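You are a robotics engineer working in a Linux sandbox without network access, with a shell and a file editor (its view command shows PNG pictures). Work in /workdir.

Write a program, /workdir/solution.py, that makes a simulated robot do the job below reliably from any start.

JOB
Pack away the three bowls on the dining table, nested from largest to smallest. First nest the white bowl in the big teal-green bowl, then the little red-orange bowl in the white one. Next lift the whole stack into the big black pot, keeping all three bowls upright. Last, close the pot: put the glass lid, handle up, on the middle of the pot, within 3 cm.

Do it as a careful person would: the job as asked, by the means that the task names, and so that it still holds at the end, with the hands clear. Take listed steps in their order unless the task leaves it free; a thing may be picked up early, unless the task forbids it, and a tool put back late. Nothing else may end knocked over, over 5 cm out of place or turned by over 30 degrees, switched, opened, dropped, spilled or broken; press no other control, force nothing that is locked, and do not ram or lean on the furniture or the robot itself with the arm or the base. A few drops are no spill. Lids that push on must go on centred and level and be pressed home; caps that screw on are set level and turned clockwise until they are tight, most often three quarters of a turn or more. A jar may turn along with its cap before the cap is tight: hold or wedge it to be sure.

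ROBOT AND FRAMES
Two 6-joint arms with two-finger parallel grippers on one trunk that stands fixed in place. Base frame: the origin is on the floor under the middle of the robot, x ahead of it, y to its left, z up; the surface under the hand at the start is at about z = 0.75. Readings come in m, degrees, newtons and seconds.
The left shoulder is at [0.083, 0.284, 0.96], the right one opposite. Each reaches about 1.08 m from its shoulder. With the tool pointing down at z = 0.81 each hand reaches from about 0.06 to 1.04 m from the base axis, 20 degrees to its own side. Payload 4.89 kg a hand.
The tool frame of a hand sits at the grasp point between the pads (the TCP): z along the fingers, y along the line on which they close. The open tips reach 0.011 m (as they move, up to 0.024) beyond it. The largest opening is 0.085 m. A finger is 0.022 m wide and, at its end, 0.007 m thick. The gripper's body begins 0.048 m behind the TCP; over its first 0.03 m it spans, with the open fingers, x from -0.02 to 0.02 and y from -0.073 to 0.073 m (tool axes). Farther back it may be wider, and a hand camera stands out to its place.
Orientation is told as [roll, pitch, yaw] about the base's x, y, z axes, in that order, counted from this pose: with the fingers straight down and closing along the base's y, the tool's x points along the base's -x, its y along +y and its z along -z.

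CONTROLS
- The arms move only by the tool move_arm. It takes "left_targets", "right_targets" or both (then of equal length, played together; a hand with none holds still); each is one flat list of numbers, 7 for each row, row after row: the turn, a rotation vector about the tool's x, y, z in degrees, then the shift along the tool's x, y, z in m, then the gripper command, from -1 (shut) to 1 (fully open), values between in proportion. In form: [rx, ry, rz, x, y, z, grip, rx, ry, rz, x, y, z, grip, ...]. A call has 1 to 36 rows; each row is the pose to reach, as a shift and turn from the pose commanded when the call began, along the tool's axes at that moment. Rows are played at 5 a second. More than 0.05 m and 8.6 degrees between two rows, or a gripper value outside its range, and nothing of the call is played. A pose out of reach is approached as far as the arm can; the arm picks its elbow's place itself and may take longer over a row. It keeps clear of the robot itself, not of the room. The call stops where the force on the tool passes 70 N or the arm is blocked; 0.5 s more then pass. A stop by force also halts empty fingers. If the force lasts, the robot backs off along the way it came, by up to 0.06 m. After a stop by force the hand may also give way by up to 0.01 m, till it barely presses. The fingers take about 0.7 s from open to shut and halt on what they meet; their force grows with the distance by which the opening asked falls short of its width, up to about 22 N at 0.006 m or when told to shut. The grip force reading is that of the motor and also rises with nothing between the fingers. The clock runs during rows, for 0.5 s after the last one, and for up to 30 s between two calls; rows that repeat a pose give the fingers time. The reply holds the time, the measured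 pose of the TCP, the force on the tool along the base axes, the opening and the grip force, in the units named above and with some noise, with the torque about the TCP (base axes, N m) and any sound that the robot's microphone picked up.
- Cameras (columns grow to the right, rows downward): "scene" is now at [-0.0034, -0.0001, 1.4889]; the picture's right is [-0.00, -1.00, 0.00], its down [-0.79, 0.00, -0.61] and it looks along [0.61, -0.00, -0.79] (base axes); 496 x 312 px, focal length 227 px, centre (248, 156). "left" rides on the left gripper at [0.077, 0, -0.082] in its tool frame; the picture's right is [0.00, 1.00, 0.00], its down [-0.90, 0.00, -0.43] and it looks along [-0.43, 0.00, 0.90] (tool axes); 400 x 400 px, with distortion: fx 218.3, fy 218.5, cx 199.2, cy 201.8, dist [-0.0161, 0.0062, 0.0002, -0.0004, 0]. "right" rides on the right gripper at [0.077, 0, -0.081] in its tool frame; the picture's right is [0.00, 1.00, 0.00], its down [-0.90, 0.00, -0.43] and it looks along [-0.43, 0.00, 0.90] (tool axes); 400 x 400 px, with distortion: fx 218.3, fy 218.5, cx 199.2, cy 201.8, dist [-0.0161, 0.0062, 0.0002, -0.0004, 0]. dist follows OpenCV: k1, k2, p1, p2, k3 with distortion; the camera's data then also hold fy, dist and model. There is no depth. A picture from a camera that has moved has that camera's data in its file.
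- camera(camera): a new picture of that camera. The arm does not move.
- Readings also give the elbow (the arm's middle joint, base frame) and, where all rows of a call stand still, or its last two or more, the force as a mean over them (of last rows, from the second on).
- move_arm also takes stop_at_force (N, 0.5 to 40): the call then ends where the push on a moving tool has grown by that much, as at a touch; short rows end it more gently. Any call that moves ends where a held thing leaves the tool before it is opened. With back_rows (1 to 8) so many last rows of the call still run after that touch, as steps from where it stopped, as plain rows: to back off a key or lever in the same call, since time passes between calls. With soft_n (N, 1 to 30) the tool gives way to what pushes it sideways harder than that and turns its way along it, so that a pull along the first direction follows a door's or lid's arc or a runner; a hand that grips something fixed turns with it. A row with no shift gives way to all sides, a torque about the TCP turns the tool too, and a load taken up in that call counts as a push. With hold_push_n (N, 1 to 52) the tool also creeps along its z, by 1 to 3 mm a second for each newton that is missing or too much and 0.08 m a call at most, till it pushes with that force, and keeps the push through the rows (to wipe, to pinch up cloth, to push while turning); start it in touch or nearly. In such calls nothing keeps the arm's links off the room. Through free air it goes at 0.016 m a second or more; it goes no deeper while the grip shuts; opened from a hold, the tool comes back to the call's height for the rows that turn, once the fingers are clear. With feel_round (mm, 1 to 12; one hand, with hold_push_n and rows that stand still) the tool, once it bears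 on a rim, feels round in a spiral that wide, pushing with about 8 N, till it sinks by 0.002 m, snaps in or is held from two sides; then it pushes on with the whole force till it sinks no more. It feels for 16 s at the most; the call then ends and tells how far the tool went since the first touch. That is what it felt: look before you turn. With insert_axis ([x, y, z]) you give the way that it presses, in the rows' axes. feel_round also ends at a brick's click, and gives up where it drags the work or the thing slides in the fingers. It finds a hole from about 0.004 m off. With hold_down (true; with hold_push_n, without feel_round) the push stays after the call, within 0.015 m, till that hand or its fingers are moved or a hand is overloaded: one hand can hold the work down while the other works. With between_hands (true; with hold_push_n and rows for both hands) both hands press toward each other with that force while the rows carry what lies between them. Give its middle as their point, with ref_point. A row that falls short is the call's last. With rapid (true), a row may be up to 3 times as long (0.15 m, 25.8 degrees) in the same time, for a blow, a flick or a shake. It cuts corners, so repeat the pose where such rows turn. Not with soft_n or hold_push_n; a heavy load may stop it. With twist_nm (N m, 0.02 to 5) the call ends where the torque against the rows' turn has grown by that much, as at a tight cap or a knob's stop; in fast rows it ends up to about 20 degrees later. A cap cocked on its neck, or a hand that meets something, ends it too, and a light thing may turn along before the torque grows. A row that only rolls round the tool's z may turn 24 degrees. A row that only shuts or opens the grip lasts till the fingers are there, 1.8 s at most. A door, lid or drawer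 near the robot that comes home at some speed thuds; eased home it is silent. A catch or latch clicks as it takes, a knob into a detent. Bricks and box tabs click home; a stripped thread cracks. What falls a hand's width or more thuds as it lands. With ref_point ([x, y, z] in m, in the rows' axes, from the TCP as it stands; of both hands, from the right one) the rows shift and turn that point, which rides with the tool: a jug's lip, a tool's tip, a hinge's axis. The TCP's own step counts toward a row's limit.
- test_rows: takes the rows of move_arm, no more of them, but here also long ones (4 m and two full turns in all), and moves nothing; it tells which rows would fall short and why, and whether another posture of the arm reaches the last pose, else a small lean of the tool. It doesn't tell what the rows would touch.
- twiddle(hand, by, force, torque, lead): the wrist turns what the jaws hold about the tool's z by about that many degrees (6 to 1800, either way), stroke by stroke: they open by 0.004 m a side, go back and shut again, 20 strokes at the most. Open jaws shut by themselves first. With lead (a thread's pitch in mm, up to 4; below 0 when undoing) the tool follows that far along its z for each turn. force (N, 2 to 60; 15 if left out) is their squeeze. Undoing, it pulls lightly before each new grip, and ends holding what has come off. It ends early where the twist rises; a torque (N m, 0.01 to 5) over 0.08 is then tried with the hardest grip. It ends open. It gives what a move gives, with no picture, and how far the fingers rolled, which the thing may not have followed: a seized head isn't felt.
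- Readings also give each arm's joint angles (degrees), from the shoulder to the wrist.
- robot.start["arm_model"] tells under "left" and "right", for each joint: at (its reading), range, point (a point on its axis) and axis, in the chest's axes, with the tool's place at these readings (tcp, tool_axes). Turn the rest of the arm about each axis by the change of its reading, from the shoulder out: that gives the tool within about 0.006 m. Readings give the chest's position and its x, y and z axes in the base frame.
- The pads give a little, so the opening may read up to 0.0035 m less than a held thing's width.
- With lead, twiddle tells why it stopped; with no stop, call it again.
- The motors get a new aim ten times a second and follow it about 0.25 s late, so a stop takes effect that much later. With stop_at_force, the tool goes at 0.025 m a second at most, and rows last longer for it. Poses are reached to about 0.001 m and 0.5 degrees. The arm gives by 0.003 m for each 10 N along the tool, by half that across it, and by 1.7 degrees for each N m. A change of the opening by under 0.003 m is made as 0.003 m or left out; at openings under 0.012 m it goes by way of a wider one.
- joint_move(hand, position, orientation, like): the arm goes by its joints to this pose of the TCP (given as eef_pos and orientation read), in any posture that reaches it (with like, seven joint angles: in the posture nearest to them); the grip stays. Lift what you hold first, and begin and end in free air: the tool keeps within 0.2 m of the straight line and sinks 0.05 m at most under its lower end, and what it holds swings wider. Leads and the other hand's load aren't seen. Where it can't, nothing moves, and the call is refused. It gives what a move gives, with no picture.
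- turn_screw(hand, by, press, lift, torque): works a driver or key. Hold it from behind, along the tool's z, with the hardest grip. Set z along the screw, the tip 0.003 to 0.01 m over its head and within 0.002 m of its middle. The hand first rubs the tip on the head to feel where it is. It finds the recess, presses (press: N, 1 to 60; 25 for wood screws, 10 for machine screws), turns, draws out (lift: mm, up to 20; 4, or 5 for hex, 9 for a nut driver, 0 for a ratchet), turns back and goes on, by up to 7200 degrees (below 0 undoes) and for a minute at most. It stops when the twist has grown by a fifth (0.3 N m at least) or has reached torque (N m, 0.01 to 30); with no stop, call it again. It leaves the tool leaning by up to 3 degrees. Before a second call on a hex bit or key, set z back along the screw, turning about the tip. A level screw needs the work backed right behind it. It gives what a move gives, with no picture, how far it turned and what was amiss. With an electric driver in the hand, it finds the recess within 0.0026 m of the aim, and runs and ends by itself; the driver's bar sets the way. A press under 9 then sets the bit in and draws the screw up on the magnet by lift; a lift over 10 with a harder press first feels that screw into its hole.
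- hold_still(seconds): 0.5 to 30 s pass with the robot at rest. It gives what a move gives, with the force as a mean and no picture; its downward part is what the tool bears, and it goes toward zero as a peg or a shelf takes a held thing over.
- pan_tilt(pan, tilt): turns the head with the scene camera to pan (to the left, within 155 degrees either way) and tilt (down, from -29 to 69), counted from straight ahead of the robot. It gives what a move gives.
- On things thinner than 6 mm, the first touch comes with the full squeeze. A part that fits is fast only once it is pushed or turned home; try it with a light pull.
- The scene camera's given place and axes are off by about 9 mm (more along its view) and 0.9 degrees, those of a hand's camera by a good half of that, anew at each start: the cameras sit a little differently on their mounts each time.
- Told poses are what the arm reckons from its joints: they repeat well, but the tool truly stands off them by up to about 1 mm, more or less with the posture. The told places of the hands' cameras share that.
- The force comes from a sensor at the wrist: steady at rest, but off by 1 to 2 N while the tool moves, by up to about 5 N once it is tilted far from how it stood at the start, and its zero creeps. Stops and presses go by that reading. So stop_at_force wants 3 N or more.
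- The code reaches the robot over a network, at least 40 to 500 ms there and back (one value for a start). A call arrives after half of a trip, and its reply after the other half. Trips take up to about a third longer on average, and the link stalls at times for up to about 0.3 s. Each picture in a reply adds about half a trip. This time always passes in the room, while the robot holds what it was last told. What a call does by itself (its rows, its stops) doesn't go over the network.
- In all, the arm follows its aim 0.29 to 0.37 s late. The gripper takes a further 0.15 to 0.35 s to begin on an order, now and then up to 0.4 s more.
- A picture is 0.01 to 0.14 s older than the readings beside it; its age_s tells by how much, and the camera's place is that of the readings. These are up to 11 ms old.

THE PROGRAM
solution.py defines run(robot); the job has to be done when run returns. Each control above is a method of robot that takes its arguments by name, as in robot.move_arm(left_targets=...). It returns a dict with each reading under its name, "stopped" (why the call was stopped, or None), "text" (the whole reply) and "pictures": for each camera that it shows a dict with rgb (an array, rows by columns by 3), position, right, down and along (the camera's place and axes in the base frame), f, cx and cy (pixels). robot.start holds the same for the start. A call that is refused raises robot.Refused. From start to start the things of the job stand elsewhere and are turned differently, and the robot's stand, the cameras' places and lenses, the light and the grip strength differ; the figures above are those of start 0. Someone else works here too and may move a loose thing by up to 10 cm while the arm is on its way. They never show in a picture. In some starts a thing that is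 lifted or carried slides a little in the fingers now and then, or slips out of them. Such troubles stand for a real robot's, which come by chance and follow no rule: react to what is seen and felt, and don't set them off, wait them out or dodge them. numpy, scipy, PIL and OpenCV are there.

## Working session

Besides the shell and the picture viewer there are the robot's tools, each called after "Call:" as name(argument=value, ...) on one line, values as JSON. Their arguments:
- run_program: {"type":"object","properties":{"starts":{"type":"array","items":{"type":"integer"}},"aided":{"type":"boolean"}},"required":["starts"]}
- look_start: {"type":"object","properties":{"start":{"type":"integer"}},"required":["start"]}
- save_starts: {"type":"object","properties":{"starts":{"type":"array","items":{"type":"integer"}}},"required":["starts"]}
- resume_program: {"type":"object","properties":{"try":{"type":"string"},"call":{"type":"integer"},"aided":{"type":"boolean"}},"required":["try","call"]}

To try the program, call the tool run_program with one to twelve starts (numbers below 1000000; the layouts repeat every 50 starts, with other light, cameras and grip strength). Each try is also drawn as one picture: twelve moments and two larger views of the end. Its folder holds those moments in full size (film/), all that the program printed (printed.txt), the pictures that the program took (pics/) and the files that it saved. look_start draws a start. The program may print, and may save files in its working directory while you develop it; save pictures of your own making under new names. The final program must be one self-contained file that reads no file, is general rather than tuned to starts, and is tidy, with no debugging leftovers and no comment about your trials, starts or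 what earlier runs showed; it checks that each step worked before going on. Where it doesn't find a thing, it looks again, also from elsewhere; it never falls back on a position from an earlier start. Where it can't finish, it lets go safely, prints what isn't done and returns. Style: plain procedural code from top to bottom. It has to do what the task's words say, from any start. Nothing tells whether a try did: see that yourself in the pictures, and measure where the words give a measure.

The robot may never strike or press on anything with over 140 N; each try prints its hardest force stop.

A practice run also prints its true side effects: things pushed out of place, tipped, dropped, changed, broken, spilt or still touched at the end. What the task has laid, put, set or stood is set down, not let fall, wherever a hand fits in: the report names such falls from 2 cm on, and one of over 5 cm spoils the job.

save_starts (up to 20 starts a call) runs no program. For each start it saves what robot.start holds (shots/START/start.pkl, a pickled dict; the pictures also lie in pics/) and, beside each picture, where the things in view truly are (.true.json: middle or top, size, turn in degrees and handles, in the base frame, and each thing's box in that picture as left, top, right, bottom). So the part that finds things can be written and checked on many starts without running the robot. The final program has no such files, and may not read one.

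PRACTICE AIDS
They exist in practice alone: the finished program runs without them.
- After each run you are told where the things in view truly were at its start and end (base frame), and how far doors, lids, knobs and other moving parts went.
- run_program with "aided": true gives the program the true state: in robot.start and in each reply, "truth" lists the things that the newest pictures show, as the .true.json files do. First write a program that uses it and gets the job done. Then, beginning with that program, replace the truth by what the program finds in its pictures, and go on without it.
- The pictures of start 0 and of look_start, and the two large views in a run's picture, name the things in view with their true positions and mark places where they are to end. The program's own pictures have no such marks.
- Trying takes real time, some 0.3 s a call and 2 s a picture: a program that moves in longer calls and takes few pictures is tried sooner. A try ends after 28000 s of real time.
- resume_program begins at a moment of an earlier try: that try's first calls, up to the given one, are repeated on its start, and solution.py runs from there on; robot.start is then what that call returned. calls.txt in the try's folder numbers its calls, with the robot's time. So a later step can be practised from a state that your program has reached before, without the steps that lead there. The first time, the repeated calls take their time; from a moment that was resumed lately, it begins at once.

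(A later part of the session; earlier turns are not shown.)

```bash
            band = np.exp(-0.5 * ((kr - radius - side * half) / cell) ** 2)
            band *= side / band.sum() / len(rim_sides(name))
            edges = edges + (fftconvolve(gx * weight, band * kx / kr, "valid")
                             + fftconvolve(gy * weight, band * ky / kr, "valid"))
        colour = colour + fftconvolve(sample(tint(view, name), pixels) * clear, inside, "valid")
        seen = seen + fftconvolve(clear, inside, "valid")
    colour = np.clip(colour / seen, 0, 1)
    score = edges * (0.2 + 0.8 * colour)
    least, apart, places = max(0.02, 0.4 * score.max()), int(0.6 * radius / cell), []
    while len(places) < 4 and score.max() > least:
        i, j = np.unravel_index(score.argmax(), score.shape)
        places.append((np.r_[plane[i + ring, j + ring], pose[3:]], colour[i, j]))
        score[max(0, i - apart):i + apart + 1, max(0, j - apart):j + apart + 1] = 0
    return places


def find_edges(view, name, pose, window):
    """The rim's edges within so many pixels of this pose's outline, and how many should show.

    Each edge is a row: angle on the rim, pixel, outward normal, side, and the
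    scale that allows for wider edges close to the camera.
    """
    angles = np.linspace(0, 2 * np.pi, 120, endpoint=False)
    each = np.arange(len(angles))
    points, outward = ring_points(name, pose, angles)
    pixels, depth = project(view, points)
    usable, depth = depth > 0.02, np.maximum(depth, 0.02)
    tangent = project(view, ring_points(name, pose, angles + 0.01)[0])[0] - pixels
    tangent /= np.linalg.norm(tangent, axis=1, keepdims=True) + 1e-9
    normal = tangent[:, ::-1] * [1, -1]
    normal *= np.sign(np.sum(normal * (project(view, points + 0.002 * outward)[0] - pixels), 1))[:, None]
    if name in BOWLS:
        # Where the outer wall shows, the bowl's outline isn't its rim.
        wall = outward - np.tan(np.radians(WALL_SLOPE)) * rim_axes(pose)[:, 2]
        usable &= np.sum(wall * (view["position"] - points), 1) < 0.02 * depth
    scale = np.clip(0.2 / depth, 1, 3)[:, None]
    offsets = np.arange(-window - 1, window + 1.25, 0.5)
    image, found, expected = shade(view, name), [], 0
    for side in rim_sides(name):
        base = pixels + normal * (side * RIMS[name][2] * view["focal"][0] / depth)[:, None]
        line = base[:, None] + offsets[None, :, None] * (scale * normal)[:, None]
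        strips = [sample(image, line + along * (scale * tangent)[:, None]) for along in (-1, 0, 1)]
        profile = sum(strips) / 3
        slope = side * (profile[:, :-2] - profile[:, 2:]) * (sample(view["clear"], line[:, 1:-1]) > 0.5)
        best = np.clip((slope * (1 - 0.4 * (offsets[1:-1] / window) ** 2)).argmax(1), 1, slope.shape[1] - 2)
        a, b, c = (slope[each, best + k] for k in (-1, 0, 1))
        offset = offsets[best + 1] + 0.25 * (a - c) / np.minimum(a - 2 * b + c, -1e-9)
        sideways = np.abs(strips[2] - strips[0])[each, best + 1] / 2
        shown = usable & (sample(view["clear"], base) > 0.5)
        good = shown & (b > 0.015) & (b >= a) & (b >= c) & (sideways < 0.4 * b)
        found.append(np.c_[angles, base + offset[:, None] * scale * normal, normal, side + 0 * angles, scale][good])
        expected += shown.sum()
    return np.vstack(found), expected


def misfit(view, name, pose, edges, correction=None):
    """Distances in pixels from the found edges to the outline of the rim at this pose."""
    pixels, depth = project(view, ring_points(name, pose, edges[:, 0])[0], correction)
    thickness = edges[:, 5] * RIMS[name][2] * view["focal"][0] / np.maximum(depth, 0.02)
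    return (np.sum((edges[:, 1:3] - pixels) * edges[:, 3:5], 1) - thickness) / edges[:, 6]


def refine(views, name, pose, expected, slack):
    """Fits a pose to the rim's edges. Returns it with a score of up to 0.5 for how much fits."""
    start, spread = np.r_[pose[:2], expected[2:]], np.array([0.05, 0.05, slack[0], slack[1], slack[1]])

    def errors(trial):
        return np.concatenate([misfit(view, name, trial, edges) for view, (edges, _) in zip(views, found)])

    def cost(trial, scale):
        error = errors(trial)
        return np.r_[np.sign(error) * scale * np.sqrt(np.log1p((error / scale) ** 2)), 2 * (trial - start) / spread]

    for window in (7, 4, 2.5):
        found = [find_edges(view, name, pose, window) for view in views]
        pose = least_squares(cost, pose, x_scale=[0.002, 0.002, 0.002, 0.02, 0.02], max_nfev=12, args=(window / 4,)).x
    fitting = np.sum(np.abs(errors(pose)) < 1.2)
    share = fitting / max(1, sum(count for _, count in found))
    return pose, share * min(0.5, fitting / 120 / len(rim_sides(name)))


def spot(views, name, guesses, span, slack, least):
    """The rim's best pose within span of these guesses, or None if none scores enough."""
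    best = None
    for guess in guesses:
        for rise in (0,) if slack == KNOWN else (-slack[0], 0, slack[0]):
            for start, colour in search(views, name, moved(guess, rise * UP), span):
                pose, score = refine(views, name, start, guess, slack)
                score *= 0.3 + 0.7 * colour
                if score > least and distance(pose, guess) < 1.5 * span:
                    best, least = pose, score
    return best


def track(views, name, span, slack=KNOWN):
    """Updates a thing's place from close views that show part of its rim. False if they don't."""
    pose = spot(views, name, [place[name]], span, slack, 0.06)
    if pose is not None:
        place[name] = pose
    return pose is not None


def handle_heading(view, pose):
    """The direction of the lid's handle in degrees, from 0 to 180."""
    reach = np.r_[[-0.037] * 4, np.linspace(-0.03, 0.03, 15), [0.037] * 4]
    height = np.r_[np.linspace(0.028, 0.046, 4), [0.056] * 15, np.linspace(0.046, 0.028, 4)]
    headings = np.arange(0, 180, 1.5)
    arches = np.array([np.outer(reach, bearing(angle)) + np.outer(height, UP) for angle in headings])
    pixels, depth = project(view, pose[:3] + arches @ rim_axes(pose).T)
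    normal = np.gradient(pixels, axis=1)[..., ::-1] * [1, -1]
    normal /= np.linalg.norm(normal, axis=2, keepdims=True) + 1e-9
    slopes = [np.gradient(view["rgb"][..., channel] / view["light"]) for channel in (0, 2)]
    score = 0
    for side in (-1, 1):
        contrast = 0
        for half in (0.006, 0.0075, 0.009):
            edge = pixels + normal * (side * half * view["focal"][0] / depth)[..., None]
            across = sum(np.abs(sample(du, edge) * normal[..., 0] + sample(dv, edge) * normal[..., 1])
                         for dv, du in slopes)
            contrast = np.maximum(contrast, across * sample(view["clear"], edge))
        score = score + np.mean(contrast / (contrast + 0.08), 1)
    return headings[score.argmax()]


# ---------------------------------------------------------------- finding things

def levels(name, point):
    """The poses in which a thing may stand at this point."""
    return [standing(name, point, height) for height in ((0, POT_HEIGHT) if name == "lid" else (0,))]


def spot_from_head(view, name):
    return spot([view], name, levels(name, (0.6, 0.0)), 0.6, (0.01, 0.02), 0.18)


def likely_places(name):
    """Where to look: the last known place, what the head sees, and then all over the table."""
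    if name in place:
        yield place[name]
    park(HANDS)
    for pan in (0, 25, -25):
        readings.update(link["robot"].pan_tilt(pan=pan, tilt=52))
        pose = spot_from_head(photograph(["scene"])[0], name)
        if pose is not None:
            yield pose
    for x, y in ((0.42, 0.3), (0.42, 0.0), (0.42, -0.3), (0.7, -0.3), (0.7, 0.0), (0.7, 0.3)):
        yield np.array([x, y])


def overhead(hand, name, point):
    """A pose within the arm's reach from which the hand's camera looks down on this point."""
    out = way(ARM_BASE[hand], point)
    position = ARM_BASE[hand] + np.clip(np.linalg.norm(out), 0.32, 0.78) * bearing(heading(out))
    return np.r_[position[:2], VIEW_HEIGHT[name], 0, 0, heading(out)]


def find(name, hand):
    """Looks down on a thing with a hand's camera, searching for it if need be. Returns the view."""
    park([other for other in HANDS if other != hand])
    opening[hand] = WIDE
    for guess in likely_places(name):
        for _ in range(3):
            travel({hand: overhead(hand, name, guess)})
            views = photograph([hand])
            pose = spot(views, name, levels(name, guess), 0.18, LOOSE, 0.16)
            if pose is None:
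                break
            if distance(pose, guess) < 0.05:
                place[name] = pose
                return views[0]
            guess = pose
    raise RuntimeError(f"the {name} rim is nowhere to be seen")


def fit_mount(views, name, poses):
    """How a hand's camera truly sits, from views of one still rim, and the worst view's misfit."""
    edges = [find_edges(view, name, pose, 2.5)[0] for view, pose in zip(views, poses)]
    spread = np.r_[[0.004] * 3, [0.008] * 3]

    def errors(trial):
        return [misfit(view, name, standing(name, trial[6:]), found, trial[:6]) for view, found in zip(views, edges)]

    trial = np.r_[mount[views[0]["camera"]], np.mean(poses, 0)[:2]]
    for loss in ("linear", "cauchy"):
        trial = least_squares(lambda x: np.concatenate([*errors(x), x[:6] / spread]), trial,
                              x_scale=0.003, loss=loss, f_scale=1.5).x
    return trial[:6], max(np.median(np.abs(error)) for error in errors(trial))


def calibrate(hand, name):
    """Measures how a hand's camera sits by looking at one thing from several sides."""
    for _ in range(3):
        find(name, hand)
        middle, views, poses = overhead(hand, name, place[name]), [], []
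        for yaw, sideways, rise in ((-80, 0.05, 0.03), (80, -0.05, 0.03), (0, 0.06, -0.02), (0, -0.06, -0.02)):
            move({hand: middle + np.r_[sideways * bearing(middle[5] + yaw + 90) + rise * UP, 0, 0, yaw]})
            view = photograph([hand])[0]
            pose = spot([view], name, [standing(name, place[name])], 0.04, LOOSE, 0.1)
            if pose is not None:
                views.append(view)
                poses.append(pose)
        if len(views) == 4:
            correction, error = fit_mount(views, name, poses)
            if error < 0.8:
                mount[hand] = correction
                return
    raise RuntimeError(f"the {hand} camera's views don't agree")


def nested(name):
    """True if the bowls down to this one sit upright in each other."""
    view = find("teal", "left")
    for outer, inner in zip(BOWLS, BOWLS[1:BOWLS.index(name) + 1]):
        rest = standing(inner, place[outer], foot_height(outer) + BOWL_FLOOR)
        pose = spot([view], inner, [rest], 0.04, LOOSE, 0.12)
        if pose is None:
            return False
        place[inner] = pose
        if distance(pose, rest) > 0.025 or abs(pose[2] - rest[2]) > 0.012 or tilt(pose) > 12:
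            return False
    return tilt(place["teal"]) < 12


# ---------------------------------------------------------------- handling things

def take(name, grasp, width, wary):
    """Closes the fingers on a thing. grasp gives the hands' poses for a pose of its rim.

    False if it has moved, if something is in the way or if the fingers come up empty.
    A wary approach also gives up when the close views don't show the thing.
    """
    before, goals = place[name], grasp(place[name])
    hands = list(goals)
    load.update(name=name, hands=hands, origin=before, angles=goals[hands[0]][3:])
    opening.update({hand: width for hand in hands})
    travel({hand: moved(goal, -0.06 * tool_axes(goal[3:])[:, 2]) for hand, goal in goals.items()})
    seen = track(photograph(hands), name, 0.12)
    if distance(before, place[name]) > 0.01 or (wary and not seen):
        return False
    if not move(grasp(place[name]), 0.004, stop_at_force=5):
        return False
    if wary and spot(photograph(hands), name, [place[name]], 0.006, KNOWN, 0.04) is None:
        return False
    grip(hands, 0)
    return all(holds(hand) for hand in hands)


def carry(offset, step=0.025, angles=None, **options):
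    """Moves the load and its known place. False once it has left the fingers."""
    name, hands = load["name"], load["hands"]
    before = np.mean([tool(hand) for hand in hands], 0)
    shift(hands, offset, step, angles, **options)
    after = np.mean([tool(hand) for hand in hands], 0)
    spin = tool_axes(after[3:]) @ tool_axes(before[3:]).T
    normal = spin @ rim_axes(place[name])[:, 2]
    place[name] = np.r_[after[:3] + spin @ (place[name][:3] - before[:3]), np.arcsin([-normal[1], normal[0]])]
    return all(holds(hand) for hand in hands)


def lift(height):
    """Raises the load until its lowest point is so high over the table, checking how it hangs."""
    name = load["name"]
    if not carry(0.025 * UP, 0.008):
        return False
    track(photograph(load["hands"]), name, 0.025, LOOSE)
    if tilt(place[name]) > 20:
        return False
    droop = (1.0 if name == "lid" else 0.5) * RIMS[name][0] * np.sin(np.radians(tilt(place[name])))
    return carry(max(0, height + droop - foot_height(name)) * UP, 0.02)


def line_up(target, offset, cameras, tolerance):
    """Brings the load over its target, going by pictures of both."""
    name, hands = load["name"], load["hands"]
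    for step in range(6):
        gap = way(place[name], place[target]) + offset
        if step > 0 and np.linalg.norm(gap) < tolerance:
            return True
        if not in_reach({hand: [moved(tool(hand), gap)] for hand in hands}) or not carry(gap):
            return False
        views = photograph(cameras)
        if len(hands) == 1:
            track(views, name, 0.025, LOOSE)
        if not track(past_load(views), target, 0.13):
            return False
    return False


def lower(height):
    """Lowers the load until it touches something. Returns how far it then is over this height."""
    while foot_height(load["name"]) > height - 0.012:
        before = foot_height(load["name"])
        held = carry(-min(0.1, before - height + 0.015) * UP, 0.003, stop_at_force=4.5)
        if readings["stopped"] or not held or foot_height(load["name"]) > before - 0.002:
            break
    return foot_height(load["name"]) - height


def let_go(play):
    """Opens the fingers by so much and draws the hands back."""
    hands = load["hands"]
    if opening[hands[0]] == 0:
        grip(hands, max(readings[hand + "_width"] for hand in hands) + play)
    shift(hands, -0.06 * tool_axes(attitude[hands[0]])[:, 2], 0.015)
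    load.clear()


def put_back():
    """Sets what is still held down where it came from, and frees the hands."""
    if not load:
        return
    name, hands = load["name"], load["hands"]
    if all(holds(hand) for hand in hands) and distance(place[name], load["origin"]) > 0.03:
        if carry(max(0, POT_HEIGHT + 0.025 - foot_height(name)) * UP):
            carry(np.zeros(3), angles=load["angles"])
            carry(way(place[name], load["origin"]))
    if any(holds(hand) for hand in hands):
        lower(0)
    let_go(0.02)


# ---------------------------------------------------------------- the bowls

def roomy(point, names):
    """True if a gripper at this point is clear of these things."""
    return all(distance(point, place[name]) > RIMS[name][0] + 0.05 for name in names)


def rim_pinch(name, pose, side, lean):
    """The pose in which the fingers straddle a bowl's wall at this bearing from its middle."""
    axes = rim_axes(pose) @ tool_axes([-lean, 0, side - 90])
    point = pose[:3] + (RIMS[name][0] - 0.001) * rim_axes(pose) @ bearing(side)
    return tool_pose(point + (0.014 if name == "red" else 0.018) * axes[:, 2], axes)


def free_sides(name, pose):
    """The bearings from which the left hand can get at a bowl that stands in this pose."""
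    others = [other for other in ("teal", "pot") if distance(pose, place[other]) > 0.08]
    sides = [side for side in (90, 125, 55, 160, 20)
             if roomy(pose[:3] + (RIMS[name][0] + 0.02) * bearing(side), others)
             and in_reach({"left": [moved(rim_pinch(name, pose, side, WALL_SLOPE), 0.12 * UP)]})]
    return sides or [90]


def passing_height(name, target):
    """How high a bowl has to go on its way: over the teal bowl, or over the pot if that is near."""
    route = np.linspace(place[name], place[target], 20)
    near_pot = min(distance(point, place["pot"]) for point in route) < RIMS["pot"][0] + RIMS[name][0] + 0.05
    return (POT_HEIGHT if near_pot else RIMS["teal"][1]) + 0.028


def set_in_bowl(name, into, side):
    """Carries the held bowl over the larger one and sets it down in there."""
    height = passing_height(name, into)
    if not lift(height) or not carry(np.zeros(3), angles=np.array([-10.0, 0, side - 90])):
        return False
    for _ in range(3):
        # A little beyond the middle, the knuckle stays clear of the teal rim.
        if not line_up(into, -0.005 * bearing(side), ["left"], 0.004):
            return False
        gap = lower(foot_height(into) + BOWL_FLOOR)
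        if not holds("left"):
            return False
        if gap < 0.016:
            let_go(0.009)
            return True
        if not lift(height):
            return False
    return False


def nest(name, into):
    for attempt in range(ATTEMPTS):
        if nested(name):
            return
        find(name, "left")
        sides = free_sides(name, place[name])
        side = sides[attempt // 2 % len(sides)]
        end_side = free_sides(name, standing(name, place[into]))[0]
        if take(name, lambda pose: {"left": rim_pinch(name, pose, side, WALL_SLOPE)}, 0.028, attempt < 3):
            set_in_bowl(name, into, end_side)
        put_back()
    if not nested(name):
        raise RuntimeError(f"the {name} bowl doesn't get into the {into} one")


# ---------------------------------------------------------------- the stack

def stack_pinch(pose, pitch, yaw):
    """Poses for both hands on opposite sides of the teal rim, shallow enough to reach far into the pot."""
    axes = tool_axes([0, pitch, yaw])
    return {hand: tool_pose(pose[:3] + rim_axes(pose) @ (side * 0.0992 * axes[:, 1] - 0.0138 * UP), axes)
            for hand, side in zip(HANDS, (1, -1))}


def stack_angles():
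    """The most upright pitch and yaw with which both hands get the stack into the pot."""
    across = way(place["teal"], place["pot"])
    across *= 1 + 0.02 / np.linalg.norm(across)
    for pitch in (0, -10, -20):
        for yaw in (0, 20, -20, 40, -40):
            goals = stack_pinch(place["teal"], pitch, yaw)
            routes = {hand: [moved(goal, 0.16 * UP), moved(goal, 0.16 * UP + across), moved(goal, across)]
                      for hand, goal in goals.items()}
            if all(roomy(goal, ["pot"]) for goal in goals.values()) and in_reach(routes):
                return pitch, yaw
    raise RuntimeError("the hands can't reach both the stack and the pot")


def set_in_pot():
    """Carries the held stack over the pot and lowers it until the knuckles meet the pot's rim."""
    middle = np.mean([tool(hand) - FINGER_TIP * -tool_axes(attitude[hand])[:, 2] for hand in HANDS], 0) if False else None
    if not lift(POT_HEIGHT + 0.022):
        return False
    across = tool_axes(attitude["left"])[:, 1]
    place["teal"][:3] += across * (across @ ((tool("left") + tool("right"))[:3] / 2 - place["teal"][:3]))
    if not line_up("pot", 0, HANDS, 0.004):
        return False
    if lower(POT_HEIGHT - 0.05) > 0 or not line_up("pot", 0, HANDS, 0.001):
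        return False
    for _ in range(5):
        gap = lower(POT_FLOOR)
        if not all(holds(hand) for hand in HANDS):
            return False
        if gap < 0.018:
            let_go(0.005)
            return True
        push = across @ np.add(readings["left_ft_force"], readings["right_ft_force"])
        carry(0.004 * UP + np.copysign(0.0015, push) * across)
    return False


def stack_in_pot():
    find("pot", "left")
    nest("white", "teal")
    nest("red", "white")
    return distance(place["teal"], place["pot"]) < 0.025 and foot_height("teal") < POT_FLOOR + 0.012


def stow():
    for attempt in range(ATTEMPTS):
        if stack_in_pot():
            return
        pitch, yaw = stack_angles()
        if take("teal", lambda pose: stack_pinch(pose, pitch, yaw), 0.028, attempt < 3):
            set_in_pot()
        put_back()
    if not stack_in_pot():
        raise RuntimeError("the stack doesn't get into the pot")


# ---------------------------------------------------------------- the lid

def handle_pinch(pose, pitch, yaw):
    return tool_pose(pose[:3] + 0.037 * rim_axes(pose)[:, 2], rim_axes(pose) @ tool_axes([0, pitch, yaw]))


def lid_angles(handle, end_yaw):
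    """Pitch and yaw for taking the handle such that the hand also reaches the top of the pot."""
    yaws = sorted((yaw for yaw in (handle, handle - 180) if abs(yaw) < 150), key=lambda yaw: abs(yaw - end_yaw))
    for pitch in (-20, -10, -30, 0):
        for yaw in yaws:
            goal = handle_pinch(place["lid"], pitch, yaw)
            end = handle_pinch(standing("lid", place["pot"], POT_HEIGHT + 0.04), pitch, end_yaw)
            if in_reach({"right": [goal, np.r_[goal[:2], end[2], goal[3:]], end]}):
                return pitch, yaw
    raise RuntimeError("the hand can't reach both the lid and the pot")


def set_on_pot(pitch, yaw):
    """Carries the held lid over the pot and sets it down, while the left hand's camera watches."""
    opening["left"] = WIDE
    if not lift(POT_HEIGHT + 0.03):
        return False
    travel({"left": np.r_[place["pot"][:2] + 0.24 * bearing(130)[:2], 1.08, 0, -15, -50]})
    if not carry(0.4 * way(place["lid"], place["pot"]), angles=np.array([0.0, pitch, yaw])):
        return False
    if not line_up("pot", 0, HANDS, 0.004):
        return False
    if abs(lower(POT_HEIGHT)) > 0.012 or not holds("right"):
        return False
    let_go(0.03)
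    return True


def close():
    for attempt in range(ATTEMPTS + 1):
        view = find("lid", "right")
        on_pot = abs(foot_height("lid") - POT_HEIGHT) < 0.012 and tilt(place["lid"]) < 6
        if on_pot and distance(place["lid"], place["pot"]) < 0.012:
            return
        if attempt == ATTEMPTS:
            raise RuntimeError("the lid doesn't get onto the pot")
        end_yaw = heading(way(ARM_BASE["right"], place["pot"]))
        pitch, yaw = lid_angles(handle_heading(view, place["lid"]), end_yaw)
        if take("lid", lambda pose: {"right": handle_pinch(pose, pitch, yaw)}, 0.045, attempt < 3):
            set_on_pot(pitch, end_yaw)
        put_back()


# ---------------------------------------------------------------- the job

def survey():
    """Gets a first place for every thing and calibrates the hands' cameras."""
    view = make_view("scene", link["robot"].start["pictures"]["scene"])
    for name in RIMS:
        pose = spot_from_head(view, name)
        if pose is not None:
            place[name] = pose
    calibrate("right", "lid")
    calibrate("left", "white")
    find("pot", "left")


def run(robot):
    link["robot"] = robot
    readings.update(robot.start)
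    attitude.update({hand: tool(hand)[3:] for hand in HANDS})
    to_do = ["nest the white bowl", "nest the red bowl", "lift the stack into the pot", "put the lid on the pot"]
    try:
        survey()
        nest("white", "teal")
        to_do.pop(0)
        nest("red", "white")
        to_do.pop(0)
        stow()
        to_do.pop(0)
        close()
        print("Done: the bowls are nested in the closed pot.")
    except (RuntimeError, robot.Refused) as trouble:
        print(f"Stopped, because {trouble}. Not done: {'; '.join(to_do)}.")
        put_back()
    park(HANDS)
EOF
sed -i '/if False else None/d' dev/core.py
cat > dev/harness.py <<'EOF'


# ======================= DEV HARNESS (logging only) =======================
import pickle, traceback, time as _time
_NAMES={'white':'soup bowl','teal':'snack bowl','red':'salsa bowl','pot':'stock pot','lid':'pot lid'}
_LOG=[]; _TXT=[]; _W={}; _EV=[]
def _say(*a): _TXT.append(' '.join(str(x) for x in a))
def _f(v,n=4): return '['+' '.join(f'{x:.{n}f}' for x in v)+']'
def _where(): return '>'.join(f.name for f in traceback.extract_stack()[:-2] if f.name in _FUN and f.name not in('run','follow','move','shift','photograph'))
def _truth(r):
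    T={t['name']:t for t in r.get('truth',[]) or [] if 'centre' in t}
    for k,n in _NAMES.items():
        if n in T:
            t=T[n]
            if k in _W and (np.linalg.norm(np.array(t['centre'])-_W[k]['centre'])>0.0015 or abs(t['tilt']-_W[k]['tilt'])>1):
                _say('      TRUE',k,t['centre'],'yaw',t['yaw'],'tilt',t['tilt'],t['foot_top_z'])
                d=np.linalg.norm(np.array(t['centre'])-_W[k]['centre'])
                if d>0.012 and not any(readings[h+'_width']>0.0015 and opening[h]==0 for h in HANDS) and t['foot_top_z'][0]<0.752 and _W[k]['foot_top_z'][0]<0.752: _EV.append(f"t{readings['clock']:.0f} MOVED {k} {d:.3f}")
            _W[k]=t
    return {k:T[n] for k,n in _NAMES.items() if n in T}
class _Proxy:
    def __init__(s,robot): s._r=robot; s.Refused=robot.Refused; s.start={k:v for k,v in robot.start.items() if k!='truth'}; s.n=0
    def __getattr__(s,m):
        def call(**kw):
            s.n+=1; w=_where()
            try: r=getattr(s._r,m)(**kw)
            except Exception as e: _say('REFUSED',m,w,e); _EV.append('REFUSED '+str(e)[:100]); raise
            if m=='camera':
                c=kw['camera']; p=dict(r['pictures'][c]); p['rgb']=cv2.imencode('.png',p['rgb'])[1]; T=_truth(r)
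                _LOG.append(dict(cam=c,tag=w,n=s.n,pic=p,truth=T,known=dict(_W),mount={k:v.copy() for k,v in mount.items()},place={k:v.copy() for k,v in place.items()},load=dict(load),read={k:v for k,v in readings.items() if k not in('pictures','truth','text','arm_model')}))
                _say(f'#{s.n} pic{len(_LOG)-1} {c} {w}')
            elif m=='test_rows':
                if 'every row' not in r['text']: _say(f'#{s.n} reach',w,r['text'][:300].replace('\n',' '))
            else:
                for h in HANDS:
                    if h+'_targets' in kw: _say(f"#{s.n} t={r['clock']:.1f} {w} {h} p={r[h+'_eef_pos']} o={r[h+'_orientation']} F={r[h+'_ft_force']} T={r[h+'_wrist_torque']} w={r[h+'_width']}",('STOP '+r['stopped'][:90]) if r['stopped'] else '',*[f'{k}={v}' for k,v in r.items() if 'sound' in k or 'short' in k or 'heard' in k])
                if r['stopped'] and not ('as much as was asked' in r['stopped'] and 'lower' in w): _EV.append(f"t{r['clock']:.0f} {w}: {r['stopped'][11:70]}")
            return {k:v for k,v in r.items() if k!='truth'}
        return call
_FUN={k for k,v in list(globals().items()) if callable(v) and getattr(v,'__module__',None)==__name__ and not k.startswith('_')}
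_spot,_refine,_run,_fit_mount,_handle=spot,refine,run,fit_mount,handle_heading
_SC=[]
def refine(*a):
    r=_refine(*a); _SC.append(r); return r
def spot(views,name,guesses,span,slack,least):
    _SC.clear(); t0=_time.process_time(); p=_spot(views,name,guesses,span,slack,least); s=''
    sc=[x[1] for x in _SC if p is not None and x[0] is p] or [max([x[1] for x in _SC]+[0])]
    if p is not None:
        s=f'{_f(p[:3])} tilt {tilt(p):.1f}'
        if name in _W: t=_W[name]; s+=f" ERR {_f((p[:2]-t['centre'][:2])*1000,1)} dz {(p[2]-RIMS[name][1]-t['foot_top_z'][0])*1000:.1f} truetilt {t['tilt']}"
    else: _EV.append(f"t{readings['clock']:.0f} none:{name}@{_where().split('>')[-1]}") if 'nested' not in _where() else None
    _say(f"      spot {name} {'+'.join(v['camera'] for v in views)} span {span} geo {sc[0]:.2f} cpu {_time.process_time()-t0:.1f}",s or 'NONE')
    return p
def fit_mount(*a):
    r=_fit_mount(*a); _say('      mount',_f(r[0][:3]*1000,1),_f(np.degrees(r[0][3:]),2),round(r[1],2)); return r
def handle_heading(*a):
    r=_handle(*a); _say('      handle',r,'true',_W.get('lid',{}).get('yaw')); return r
def run(robot):
    readings.update(robot.start); _truth(robot.start)
    try: _run(_Proxy(robot))
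    except Exception: print(traceback.format_exc()[-900:]); _say(traceback.format_exc())
    finally:
        pickle.dump(_LOG,open('log.pkl','wb')); open('log.txt','w').write('\n'.join(_TXT)); print('clock',readings['clock'],'|',' | '.join(_EV)[:900])
EOF
cat > dev/build.sh <<'EOF'
#!/bin/sh
cd /workdir; if [ "$1" = final ]; then cp dev/core.py solution.py; else cat dev/core.py dev/harness.py > solution.py; fi; python3 -c "import ast;ast.parse(open('solution.py').read())"; python3 -m pyflakes dev/core.py 2>/dev/null; wc -l solution.py
EOF
chmod +x dev/build.sh; dev/build.sh; python3 -c "
import solution as s, pickle, numpy as np
st=pickle.load(open('shots/0/start.pkl','rb')); s.readings.update(st)
v=s.make_view('scene',st['pictures']['scene'])
for n in s.RIMS: print(n,s.spot_from_head(v,n))
print(s._TXT)
print(s.rim_pinch('white',s.standing('white',(0.34,0.384)),90,14), s.stack_pinch(s.standing('teal',(0.372,0.08)),0,0), s.handle_pinch(s.standing('lid',(0.4,-0.27)),-20,89))
"
```

```text
905 solution.py
teal [ 0.4058274   0.06594971  0.83282244 -0.00097252  0.00156103]
white [3.71230596e-01 3.40310687e-01 8.11922014e-01 9.51335834e-05
 1.21302401e-03]
red [5.96518036e-01 3.75113505e-01 7.88854467e-01 2.54881599e-04
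 1.25008450e-03]
pot [ 7.12553437e-01  8.91275498e-02  8.74210456e-01 -3.65151001e-04
  5.43503222e-03]
lid [ 0.55505411 -0.2533393   0.74512382  0.00731292  0.00874442]
['      spot teal scene span 0.6 geo 0.41 cpu 0.4 [0.4058 0.0659 0.8328] tilt 0.1', '      spot white scene span 0.6 geo 0.47 cpu 0.7 [0.3712 0.3403 0.8119] tilt 0.1', '      spot red scene span 0.6 geo 0.46 cpu 0.3 [0.5965 0.3751 0.7889] tilt 0.1', '      spot pot scene span 0.6 geo 0.46 cpu 0.4 [0.7126 0.0891 0.8742] tilt 0.3', '      spot lid scene span 0.6 geo 0.48 cpu 1.5 [0.5551 -0.2533 0.7451] tilt 0.7']
[  0.34         0.45755153   0.81912177 -14.           0.
   0.        ] {'left': array([0.372 , 0.1792, 0.8496, 0.    , 0.    , 0.    ]), 'right': array([ 0.372 , -0.0192,  0.8496,  0.    ,  0.    ,  0.    ])} [ 3.99856742e-01 -2.78207233e-01  8.13352623e-01  6.36110936e-15
 -2.00000000e+01  8.90000000e+01]
```

Call:
run_program(starts=[0,2,3,5,6,7], aided=true)

```text
start 0: the program ran to its end; ended at 291 s after 184 calls; force stops 0; side effects: none; picture: runs/007_start0/film.png
truly, at the start (base frame, m): soup bowl middle [0.38, 0.333, 0.783], turned -136.0 degrees; snack bowl middle [0.414, 0.056, 0.796], turned 8.0 degrees; salsa bowl middle [0.61, 0.37, 0.772], turned 90.0 degrees; stock pot top [0.72, 0.08, 0.755], turned 90.0 degrees; pot lid middle [0.564, -0.264, 0.783], turned 11.0 degrees; stock pot middle [0.72, 0.08, 0.816], turned 90.0 degrees; domino middle [0.564, 0.409, 0.754], turned 160.0 degrees; domino middle [0.582, 0.461, 0.754], turned 137.0 degrees; domino middle [0.57, 0.511, 0.754], turned -176.0 degrees; domino middle [0.644, 0.46, 0.754], turned 152.0 degrees; domino middle [0.627, 0.51, 0.754], turned -118.0 degrees; domino box middle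 [0.43, 0.6, 0.775], turned 94.0 degrees; domino middle [0.692, 0.493, 0.754], turned 164.0 degrees; domino middle [0.535, 0.597, 0.754], turned -26.0 degrees; domino middle [0.621, 0.581, 0.754], turned 157.0 degrees; domino middle [0.734, 0.462, 0.754], turned -129.0 degrees
truly, at the end (base frame, m): soup bowl middle [0.721, 0.08, 0.794], turned -134.0 degrees; snack bowl middle [0.722, 0.083, 0.8], turned 10.0 degrees; salsa bowl middle [0.72, 0.081, 0.79], turned 89.0 degrees; pot lid middle [0.723, 0.076, 0.916], turned 37.0 degrees; stock pot middle [0.72, 0.08, 0.816], turned 90.0 degrees; domino box middle [0.43, 0.6, 0.775], turned 94.0 degrees; domino middle [0.535, 0.597, 0.754], turned -26.0 degrees; domino middle [0.57, 0.511, 0.754], turned -176.0 degrees; domino middle [0.582, 0.461, 0.754], turned 137.0 degrees; domino middle [0.563, 0.412, 0.754], turned 161.0 degrees; domino middle [0.553, 0.641, 0.754], turned -84.0 degrees; domino middle [0.627, 0.51, 0.754], turned -118.0 degrees; domino middle [0.621, 0.581, 0.754], turned 157.0 degrees; domino middle [0.6, 0.644, 0.754], turned 123.0 degrees; domino middle [0.644, 0.46, 0.754], turned 152.0 degrees; domino middle [0.684, 0.578, 0.754], turned 126.0 degrees
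truly, parts that move: remote cooler key slides from 0 (shut) to 2 (open) mm: -0 at the start, -0 to -0 on the way, -0 at the end; remote warmer key slides from 0 (shut) to 2 (open) mm: -0 at the start, -0 to -0 on the way, -0 at the end; remote power key slides from 0 (shut) to 2 (open) mm: -0 at the start, -0 to -0 on the way, -0 at the end
Done: the bowls are nested in the closed pot.
clock 290.8 | t69 MOVED white 0.062

start 2: the program ran to its end; ended at 269 s after 183 calls; force stops 0; side effects: none; picture: runs/007_start2/film.png
truly, at the start (base frame, m): soup bowl middle [0.393, 0.293, 0.783], turned 64.0 degrees; snack bowl middle [0.411, 0.026, 0.796], turned 176.0 degrees; salsa bowl middle [0.61, 0.32, 0.772], turned 90.0 degrees; stock pot top [0.706, 0.045, 0.755], turned 85.0 degrees; pot lid middle [0.618, -0.33, 0.783], turned 17.0 degrees; stock pot middle [0.706, 0.045, 0.816], turned 85.0 degrees; domino middle [0.627, 0.46, 0.754], turned -118.0 degrees; domino middle [0.692, 0.444, 0.754], turned 164.0 degrees; domino middle [0.644, 0.41, 0.754], turned 152.0 degrees; domino middle [0.581, 0.412, 0.754], turned 137.0 degrees; domino middle [0.57, 0.462, 0.754], turned -176.0 degrees; domino middle [0.684, 0.529, 0.754], turned 126.0 degrees; domino middle [0.621, 0.531, 0.754], turned 157.0 degrees; domino middle [0.734, 0.413, 0.754], turned -129.0 degrees; domino middle [0.738, 0.537, 0.754], turned -83.0 degrees; domino middle [0.564, 0.359, 0.754], turned 160.0 degrees
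truly, at the end (base frame, m): soup bowl middle [0.706, 0.041, 0.794], turned 66.0 degrees; snack bowl middle [0.707, 0.043, 0.8], turned 174.0 degrees; salsa bowl middle [0.706, 0.04, 0.79], turned 86.0 degrees; pot lid middle [0.706, 0.045, 0.916], turned 36.0 degrees; stock pot middle [0.706, 0.045, 0.816], turned 85.0 degrees; domino box middle [0.43, 0.55, 0.775], turned 94.0 degrees; domino middle [0.535, 0.547, 0.754], turned -26.0 degrees; domino middle [0.553, 0.591, 0.754], turned -84.0 degrees; domino middle [0.57, 0.462, 0.754], turned -176.0 degrees; domino middle [0.6, 0.594, 0.754], turned 123.0 degrees; domino middle [0.581, 0.412, 0.754], turned 137.0 degrees; domino middle [0.621, 0.531, 0.754], turned 157.0 degrees; domino middle [0.627, 0.46, 0.754], turned -118.0 degrees; domino middle [0.561, 0.364, 0.754], turned 162.0 degrees; domino middle [0.644, 0.41, 0.754], turned 152.0 degrees; domino middle [0.533, 0.733, 0.754], turned -53.0 degrees
truly, parts that move: remote cooler key slides from 0 (shut) to 2 (open) mm: -0 at the start, -0 to -0 on the way, -0 at the end; remote warmer key slides from 0 (shut) to 2 (open) mm: -0 at the start, -0 to -0 on the way, -0 at the end; remote power key slides from 0 (shut) to 2 (open) mm: -0 at the start, -0 to -0 on the way, -0 at the end
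Done: the bowls are nested in the closed pot.
clock 269.1 | t63 MOVED white 0.092

start 3: the program ran to its end; ended at 390 s after 238 calls; force stops 0; side effects: none; picture: runs/007_start3/film.png
truly, at the start (base frame, m): soup bowl middle [0.452, 0.214, 0.783], turned 50.0 degrees; snack bowl middle [0.463, -0.057, 0.796], turned -74.0 degrees; salsa bowl middle [0.66, 0.27, 0.772], turned 90.0 degrees; stock pot top [0.77, -0.02, 0.755], turned 90.0 degrees; pot lid middle [0.617, -0.376, 0.783], turned 70.0 degrees; stock pot middle [0.77, -0.02, 0.816], turned 90.0 degrees; domino middle [0.614, 0.309, 0.754], turned 160.0 degrees; domino middle [0.632, 0.361, 0.754], turned 137.0 degrees; domino middle [0.694, 0.36, 0.754], turned 152.0 degrees; domino middle [0.62, 0.411, 0.754], turned -176.0 degrees
truly, at the end (base frame, m): soup bowl middle [0.771, -0.02, 0.794], turned 46.0 degrees; snack bowl middle [0.769, -0.024, 0.8], turned -75.0 degrees; salsa bowl middle [0.768, -0.031, 0.79], turned 118.0 degrees; pot lid middle [0.77, -0.02, 0.916], turned 29.0 degrees; stock pot middle [0.77, -0.02, 0.816], turned 90.0 degrees; domino box middle [0.48, 0.5, 0.775], turned 94.0 degrees; domino middle [0.585, 0.497, 0.754], turned -26.0 degrees; domino middle [0.603, 0.541, 0.754], turned -84.0 degrees; domino middle [0.65, 0.544, 0.754], turned 123.0 degrees; domino middle [0.62, 0.411, 0.754], turned -176.0 degrees; domino middle [0.583, 0.683, 0.754], turned -53.0 degrees; domino middle [0.671, 0.481, 0.754], turned 157.0 degrees; domino middle [0.634, 0.672, 0.754], turned -86.0 degrees; domino middle [0.632, 0.361, 0.754], turned 137.0 degrees; domino middle [0.677, 0.41, 0.754], turned -118.0 degrees; domino middle [0.614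, 0.309, 0.754], turned 160.0 degrees
truly, parts that move: remote cooler key slides from 0 (shut) to 2 (open) mm: -0 at the start, -0 to -0 on the way, -0 at the end; remote warmer key slides from 0 (shut) to 2 (open) mm: -0 at the start, -0 to -0 on the way, -0 at the end
Done: the bowls are nested in the closed pot.
clock 390.1 | t179 stow>set_in_pot>lift>carry: row 5 (right hand): the held thing left the tool; the comma | t218 stow>set_in_pot>lift>carry: row 5 (left hand): the held thing left the tool; the comman | t233 MOVED teal 0.013 | t254 stow>set_in_pot>lift>carry: row 5 (left hand): the held thing left the tool; the comman | t268 MOVED teal 0.018

start 5: the program ran to its end; ended at 276 s after 166 calls; force stops 0; side effects: none; picture: runs/007_start5/film.png
truly, at the start (base frame, m): soup bowl middle [0.485, 0.3, 0.783], turned -1.0 degrees; snack bowl middle [0.441, 0.064, 0.796], turned -169.0 degrees; salsa bowl middle [0.66, 0.37, 0.772], turned 90.0 degrees; stock pot top [0.77, 0.08, 0.755], turned 90.0 degrees; pot lid middle [0.719, -0.276, 0.783], turned 110.0 degrees; stock pot middle [0.77, 0.08, 0.816], turned 90.0 degrees; domino middle [0.614, 0.409, 0.754], turned 160.0 degrees; domino middle [0.632, 0.461, 0.754], turned 137.0 degrees; domino middle [0.62, 0.511, 0.754], turned -176.0 degrees; domino box middle [0.48, 0.6, 0.775], turned 94.0 degrees; domino middle [0.694, 0.46, 0.754], turned 152.0 degrees; domino middle [0.677, 0.51, 0.754], turned -118.0 degrees; domino middle [0.585, 0.597, 0.754], turned -26.0 degrees
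truly, at the end (base frame, m): soup bowl middle [0.77, 0.079, 0.794], turned -1.0 degrees; snack bowl middle [0.77, 0.078, 0.8], turned -167.0 degrees; salsa bowl middle [0.775, 0.074, 0.79], turned 87.0 degrees; pot lid middle [0.77, 0.082, 0.916], turned 35.0 degrees; stock pot middle [0.77, 0.08, 0.816], turned 90.0 degrees; domino box middle [0.48, 0.6, 0.775], turned 94.0 degrees; domino middle [0.585, 0.597, 0.754], turned -26.0 degrees; domino middle [0.62, 0.511, 0.754], turned -176.0 degrees; domino middle [0.632, 0.461, 0.754], turned 137.0 degrees; domino middle [0.611, 0.413, 0.754], turned 161.0 degrees; domino middle [0.603, 0.641, 0.754], turned -84.0 degrees; domino middle [0.677, 0.51, 0.754], turned -118.0 degrees; domino middle [0.671, 0.581, 0.754], turned 157.0 degrees; domino middle [0.65, 0.644, 0.754], turned 123.0 degrees; domino middle [0.694, 0.46, 0.754], turned 152.0 degrees
truly, parts that move: remote cooler key slides from 0 (shut) to 2 (open) mm: -0 at the start, -0 to -0 on the way, -0 at the end; remote warmer key slides from 0 (shut) to 2 (open) mm: -0 at the start, -0 to -0 on the way, -0 at the end; remote power key slides from 0 (shut) to 2 (open) mm: -0 at the start, -0 to -0 on the way, -0 at the end
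Done: the bowls are nested in the closed pot.
clock 275.5 |

start 6: the program ran to its end; ended at 271 s after 164 calls; force stops 0; side effects: none; picture: runs/007_start6/film.png
truly, at the start (base frame, m): soup bowl middle [0.395, 0.343, 0.783], turned -175.0 degrees; snack bowl middle [0.358, 0.098, 0.796], turned -2.0 degrees; salsa bowl middle [0.56, 0.37, 0.772], turned 90.0 degrees; stock pot top [0.67, 0.08, 0.755], turned 90.0 degrees; pot lid middle [0.583, -0.28, 0.783], turned 89.0 degrees; stock pot middle [0.67, 0.08, 0.816], turned 90.0 degrees; domino middle [0.531, 0.462, 0.754], turned 137.0 degrees; domino middle [0.514, 0.409, 0.754], turned 160.0 degrees; domino middle [0.52, 0.512, 0.754], turned -176.0 degrees; domino middle [0.593, 0.46, 0.754], turned 152.0 degrees; domino middle [0.577, 0.51, 0.754], turned -118.0 degrees; domino middle [0.485, 0.597, 0.754], turned -26.0 degrees; domino middle [0.571, 0.581, 0.754], turned 157.0 degrees; domino box middle [0.38, 0.6, 0.775], turned 94.0 degrees; domino middle [0.642, 0.494, 0.754], turned 164.0 degrees; domino middle [0.634, 0.579, 0.754], turned 126.0 degrees
truly, at the end (base frame, m): soup bowl middle [0.667, 0.082, 0.794], turned -171.0 degrees; snack bowl middle [0.672, 0.074, 0.8], turned -5.0 degrees; salsa bowl middle [0.667, 0.082, 0.79], turned 90.0 degrees; stock pot top [0.67, 0.08, 0.755], turned 90.0 degrees; pot lid middle [0.67, 0.078, 0.916], turned 39.0 degrees; stock pot middle [0.67, 0.08, 0.816], turned 90.0 degrees; domino box middle [0.38, 0.6, 0.775], turned 94.0 degrees; domino middle [0.52, 0.512, 0.754], turned -176.0 degrees; domino middle [0.485, 0.597, 0.754], turned -26.0 degrees; domino middle [0.531, 0.462, 0.754], turned 137.0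 degrees; domino middle [0.577, 0.51, 0.754], turned -118.0 degrees; domino middle [0.514, 0.409, 0.754], turned 160.0 degrees; domino middle [0.503, 0.641, 0.754], turned -84.0 degrees; domino middle [0.571, 0.581, 0.754], turned 157.0 degrees; domino middle [0.593, 0.46, 0.754], turned 152.0 degrees; domino middle [0.55, 0.644, 0.754], turned 123.0 degrees
truly, parts that move: remote cooler key slides from 0 (shut) to 2 (open) mm: -0 at the start, -0 to -0 on the way, -0 at the end; remote warmer key slides from 0 (shut) to 2 (open) mm: -0 at the start, -0 to -0 on the way, -0 at the end; remote power key slides from 0 (shut) to 2 (open) mm: -0 at the start, -0 to -0 on the way, -0 at the end
Done: the bowls are nested in the closed pot.
clock 271.3 | t83 none:white@track

start 7: the program ran to its end; ended at 361 s after 233 calls; force stops 0; side effects: none; picture: runs/007_start7/film.png
truly, at the start (base frame, m): soup bowl middle [0.378, 0.178, 0.783], turned 165.0 degrees; snack bowl middle [0.44, -0.05, 0.796], turned 90.0 degrees; salsa bowl middle [0.61, 0.27, 0.772], turned 90.0 degrees; stock pot top [0.72, -0.02, 0.755], turned 90.0 degrees; pot lid middle [0.597, -0.382, 0.783], turned -71.0 degrees; stock pot middle [0.72, -0.02, 0.816], turned 90.0 degrees; domino middle [0.564, 0.309, 0.754], turned 160.0 degrees; domino middle [0.581, 0.362, 0.754], turned 137.0 degrees; domino middle [0.644, 0.36, 0.754], turned 152.0 degrees; domino middle [0.57, 0.412, 0.754], turned -176.0 degrees; domino middle [0.627, 0.41, 0.754], turned -118.0 degrees; domino middle [0.692, 0.394, 0.754], turned 164.0 degrees; domino middle [0.734, 0.363, 0.754], turned -129.0 degrees; domino middle [0.621, 0.481, 0.754], turned 157.0 degrees; remote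 cooler key middle [0.939, -0.224, 0.77], slid to -0.0 (shut 0.0, open 0.002); domino middle [0.535, 0.497, 0.754], turned -26.0 degrees
truly, at the end (base frame, m): soup bowl middle [0.726, -0.032, 0.794], turned 167.0 degrees; snack bowl middle [0.72, -0.018, 0.8], turned 90.0 degrees; salsa bowl middle [0.72, -0.031, 0.79], turned 77.0 degrees; pot lid middle [0.719, -0.02, 0.916], turned -149.0 degrees; stock pot middle [0.72, -0.02, 0.816], turned 90.0 degrees; domino box middle [0.43, 0.5, 0.775], turned 94.0 degrees; domino middle [0.535, 0.497, 0.754], turned -26.0 degrees; domino middle [0.553, 0.541, 0.754], turned -84.0 degrees; domino middle [0.6, 0.544, 0.754], turned 123.0 degrees; domino middle [0.57, 0.412, 0.754], turned -176.0 degrees; domino middle [0.621, 0.481, 0.754], turned 157.0 degrees; domino middle [0.581, 0.362, 0.754], turned 137.0 degrees; domino middle [0.627, 0.41, 0.754], turned -118.0 degrees; domino middle [0.664, 0.57, 0.754], turned -96.0 degrees; domino middle [0.62, 0.679, 0.754], turned 91.0 degrees; domino middle [0.563, 0.311, 0.754], turned 161.0 degrees
truly, parts that move: remote cooler key slides from 0 (shut) to 2 (open) mm: -0 at the start, -0 to -0 on the way, -0 at the end; remote warmer key slides from 0 (shut) to 2 (open) mm: -0 at the start, -0 to -0 on the way, -0 at the end; remote power key slides from 0 (shut) to 2 (open) mm: -0 at the start, -0 to -0 on the way, -0 at the end
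Done: the bowls are nested in the closed pot.
clock 360.9 | t76 nest>set_in_bowl>lift>carry: row 5 (left hand): the held thing left the tool; the comman | t199 stow>set_in_pot>lift>carry: row 7 (left hand): the held thing left the tool; the comman | t299 close>set_on_pot>lift>carry: row 7 (right hand): the held thing left the tool; the comma
```

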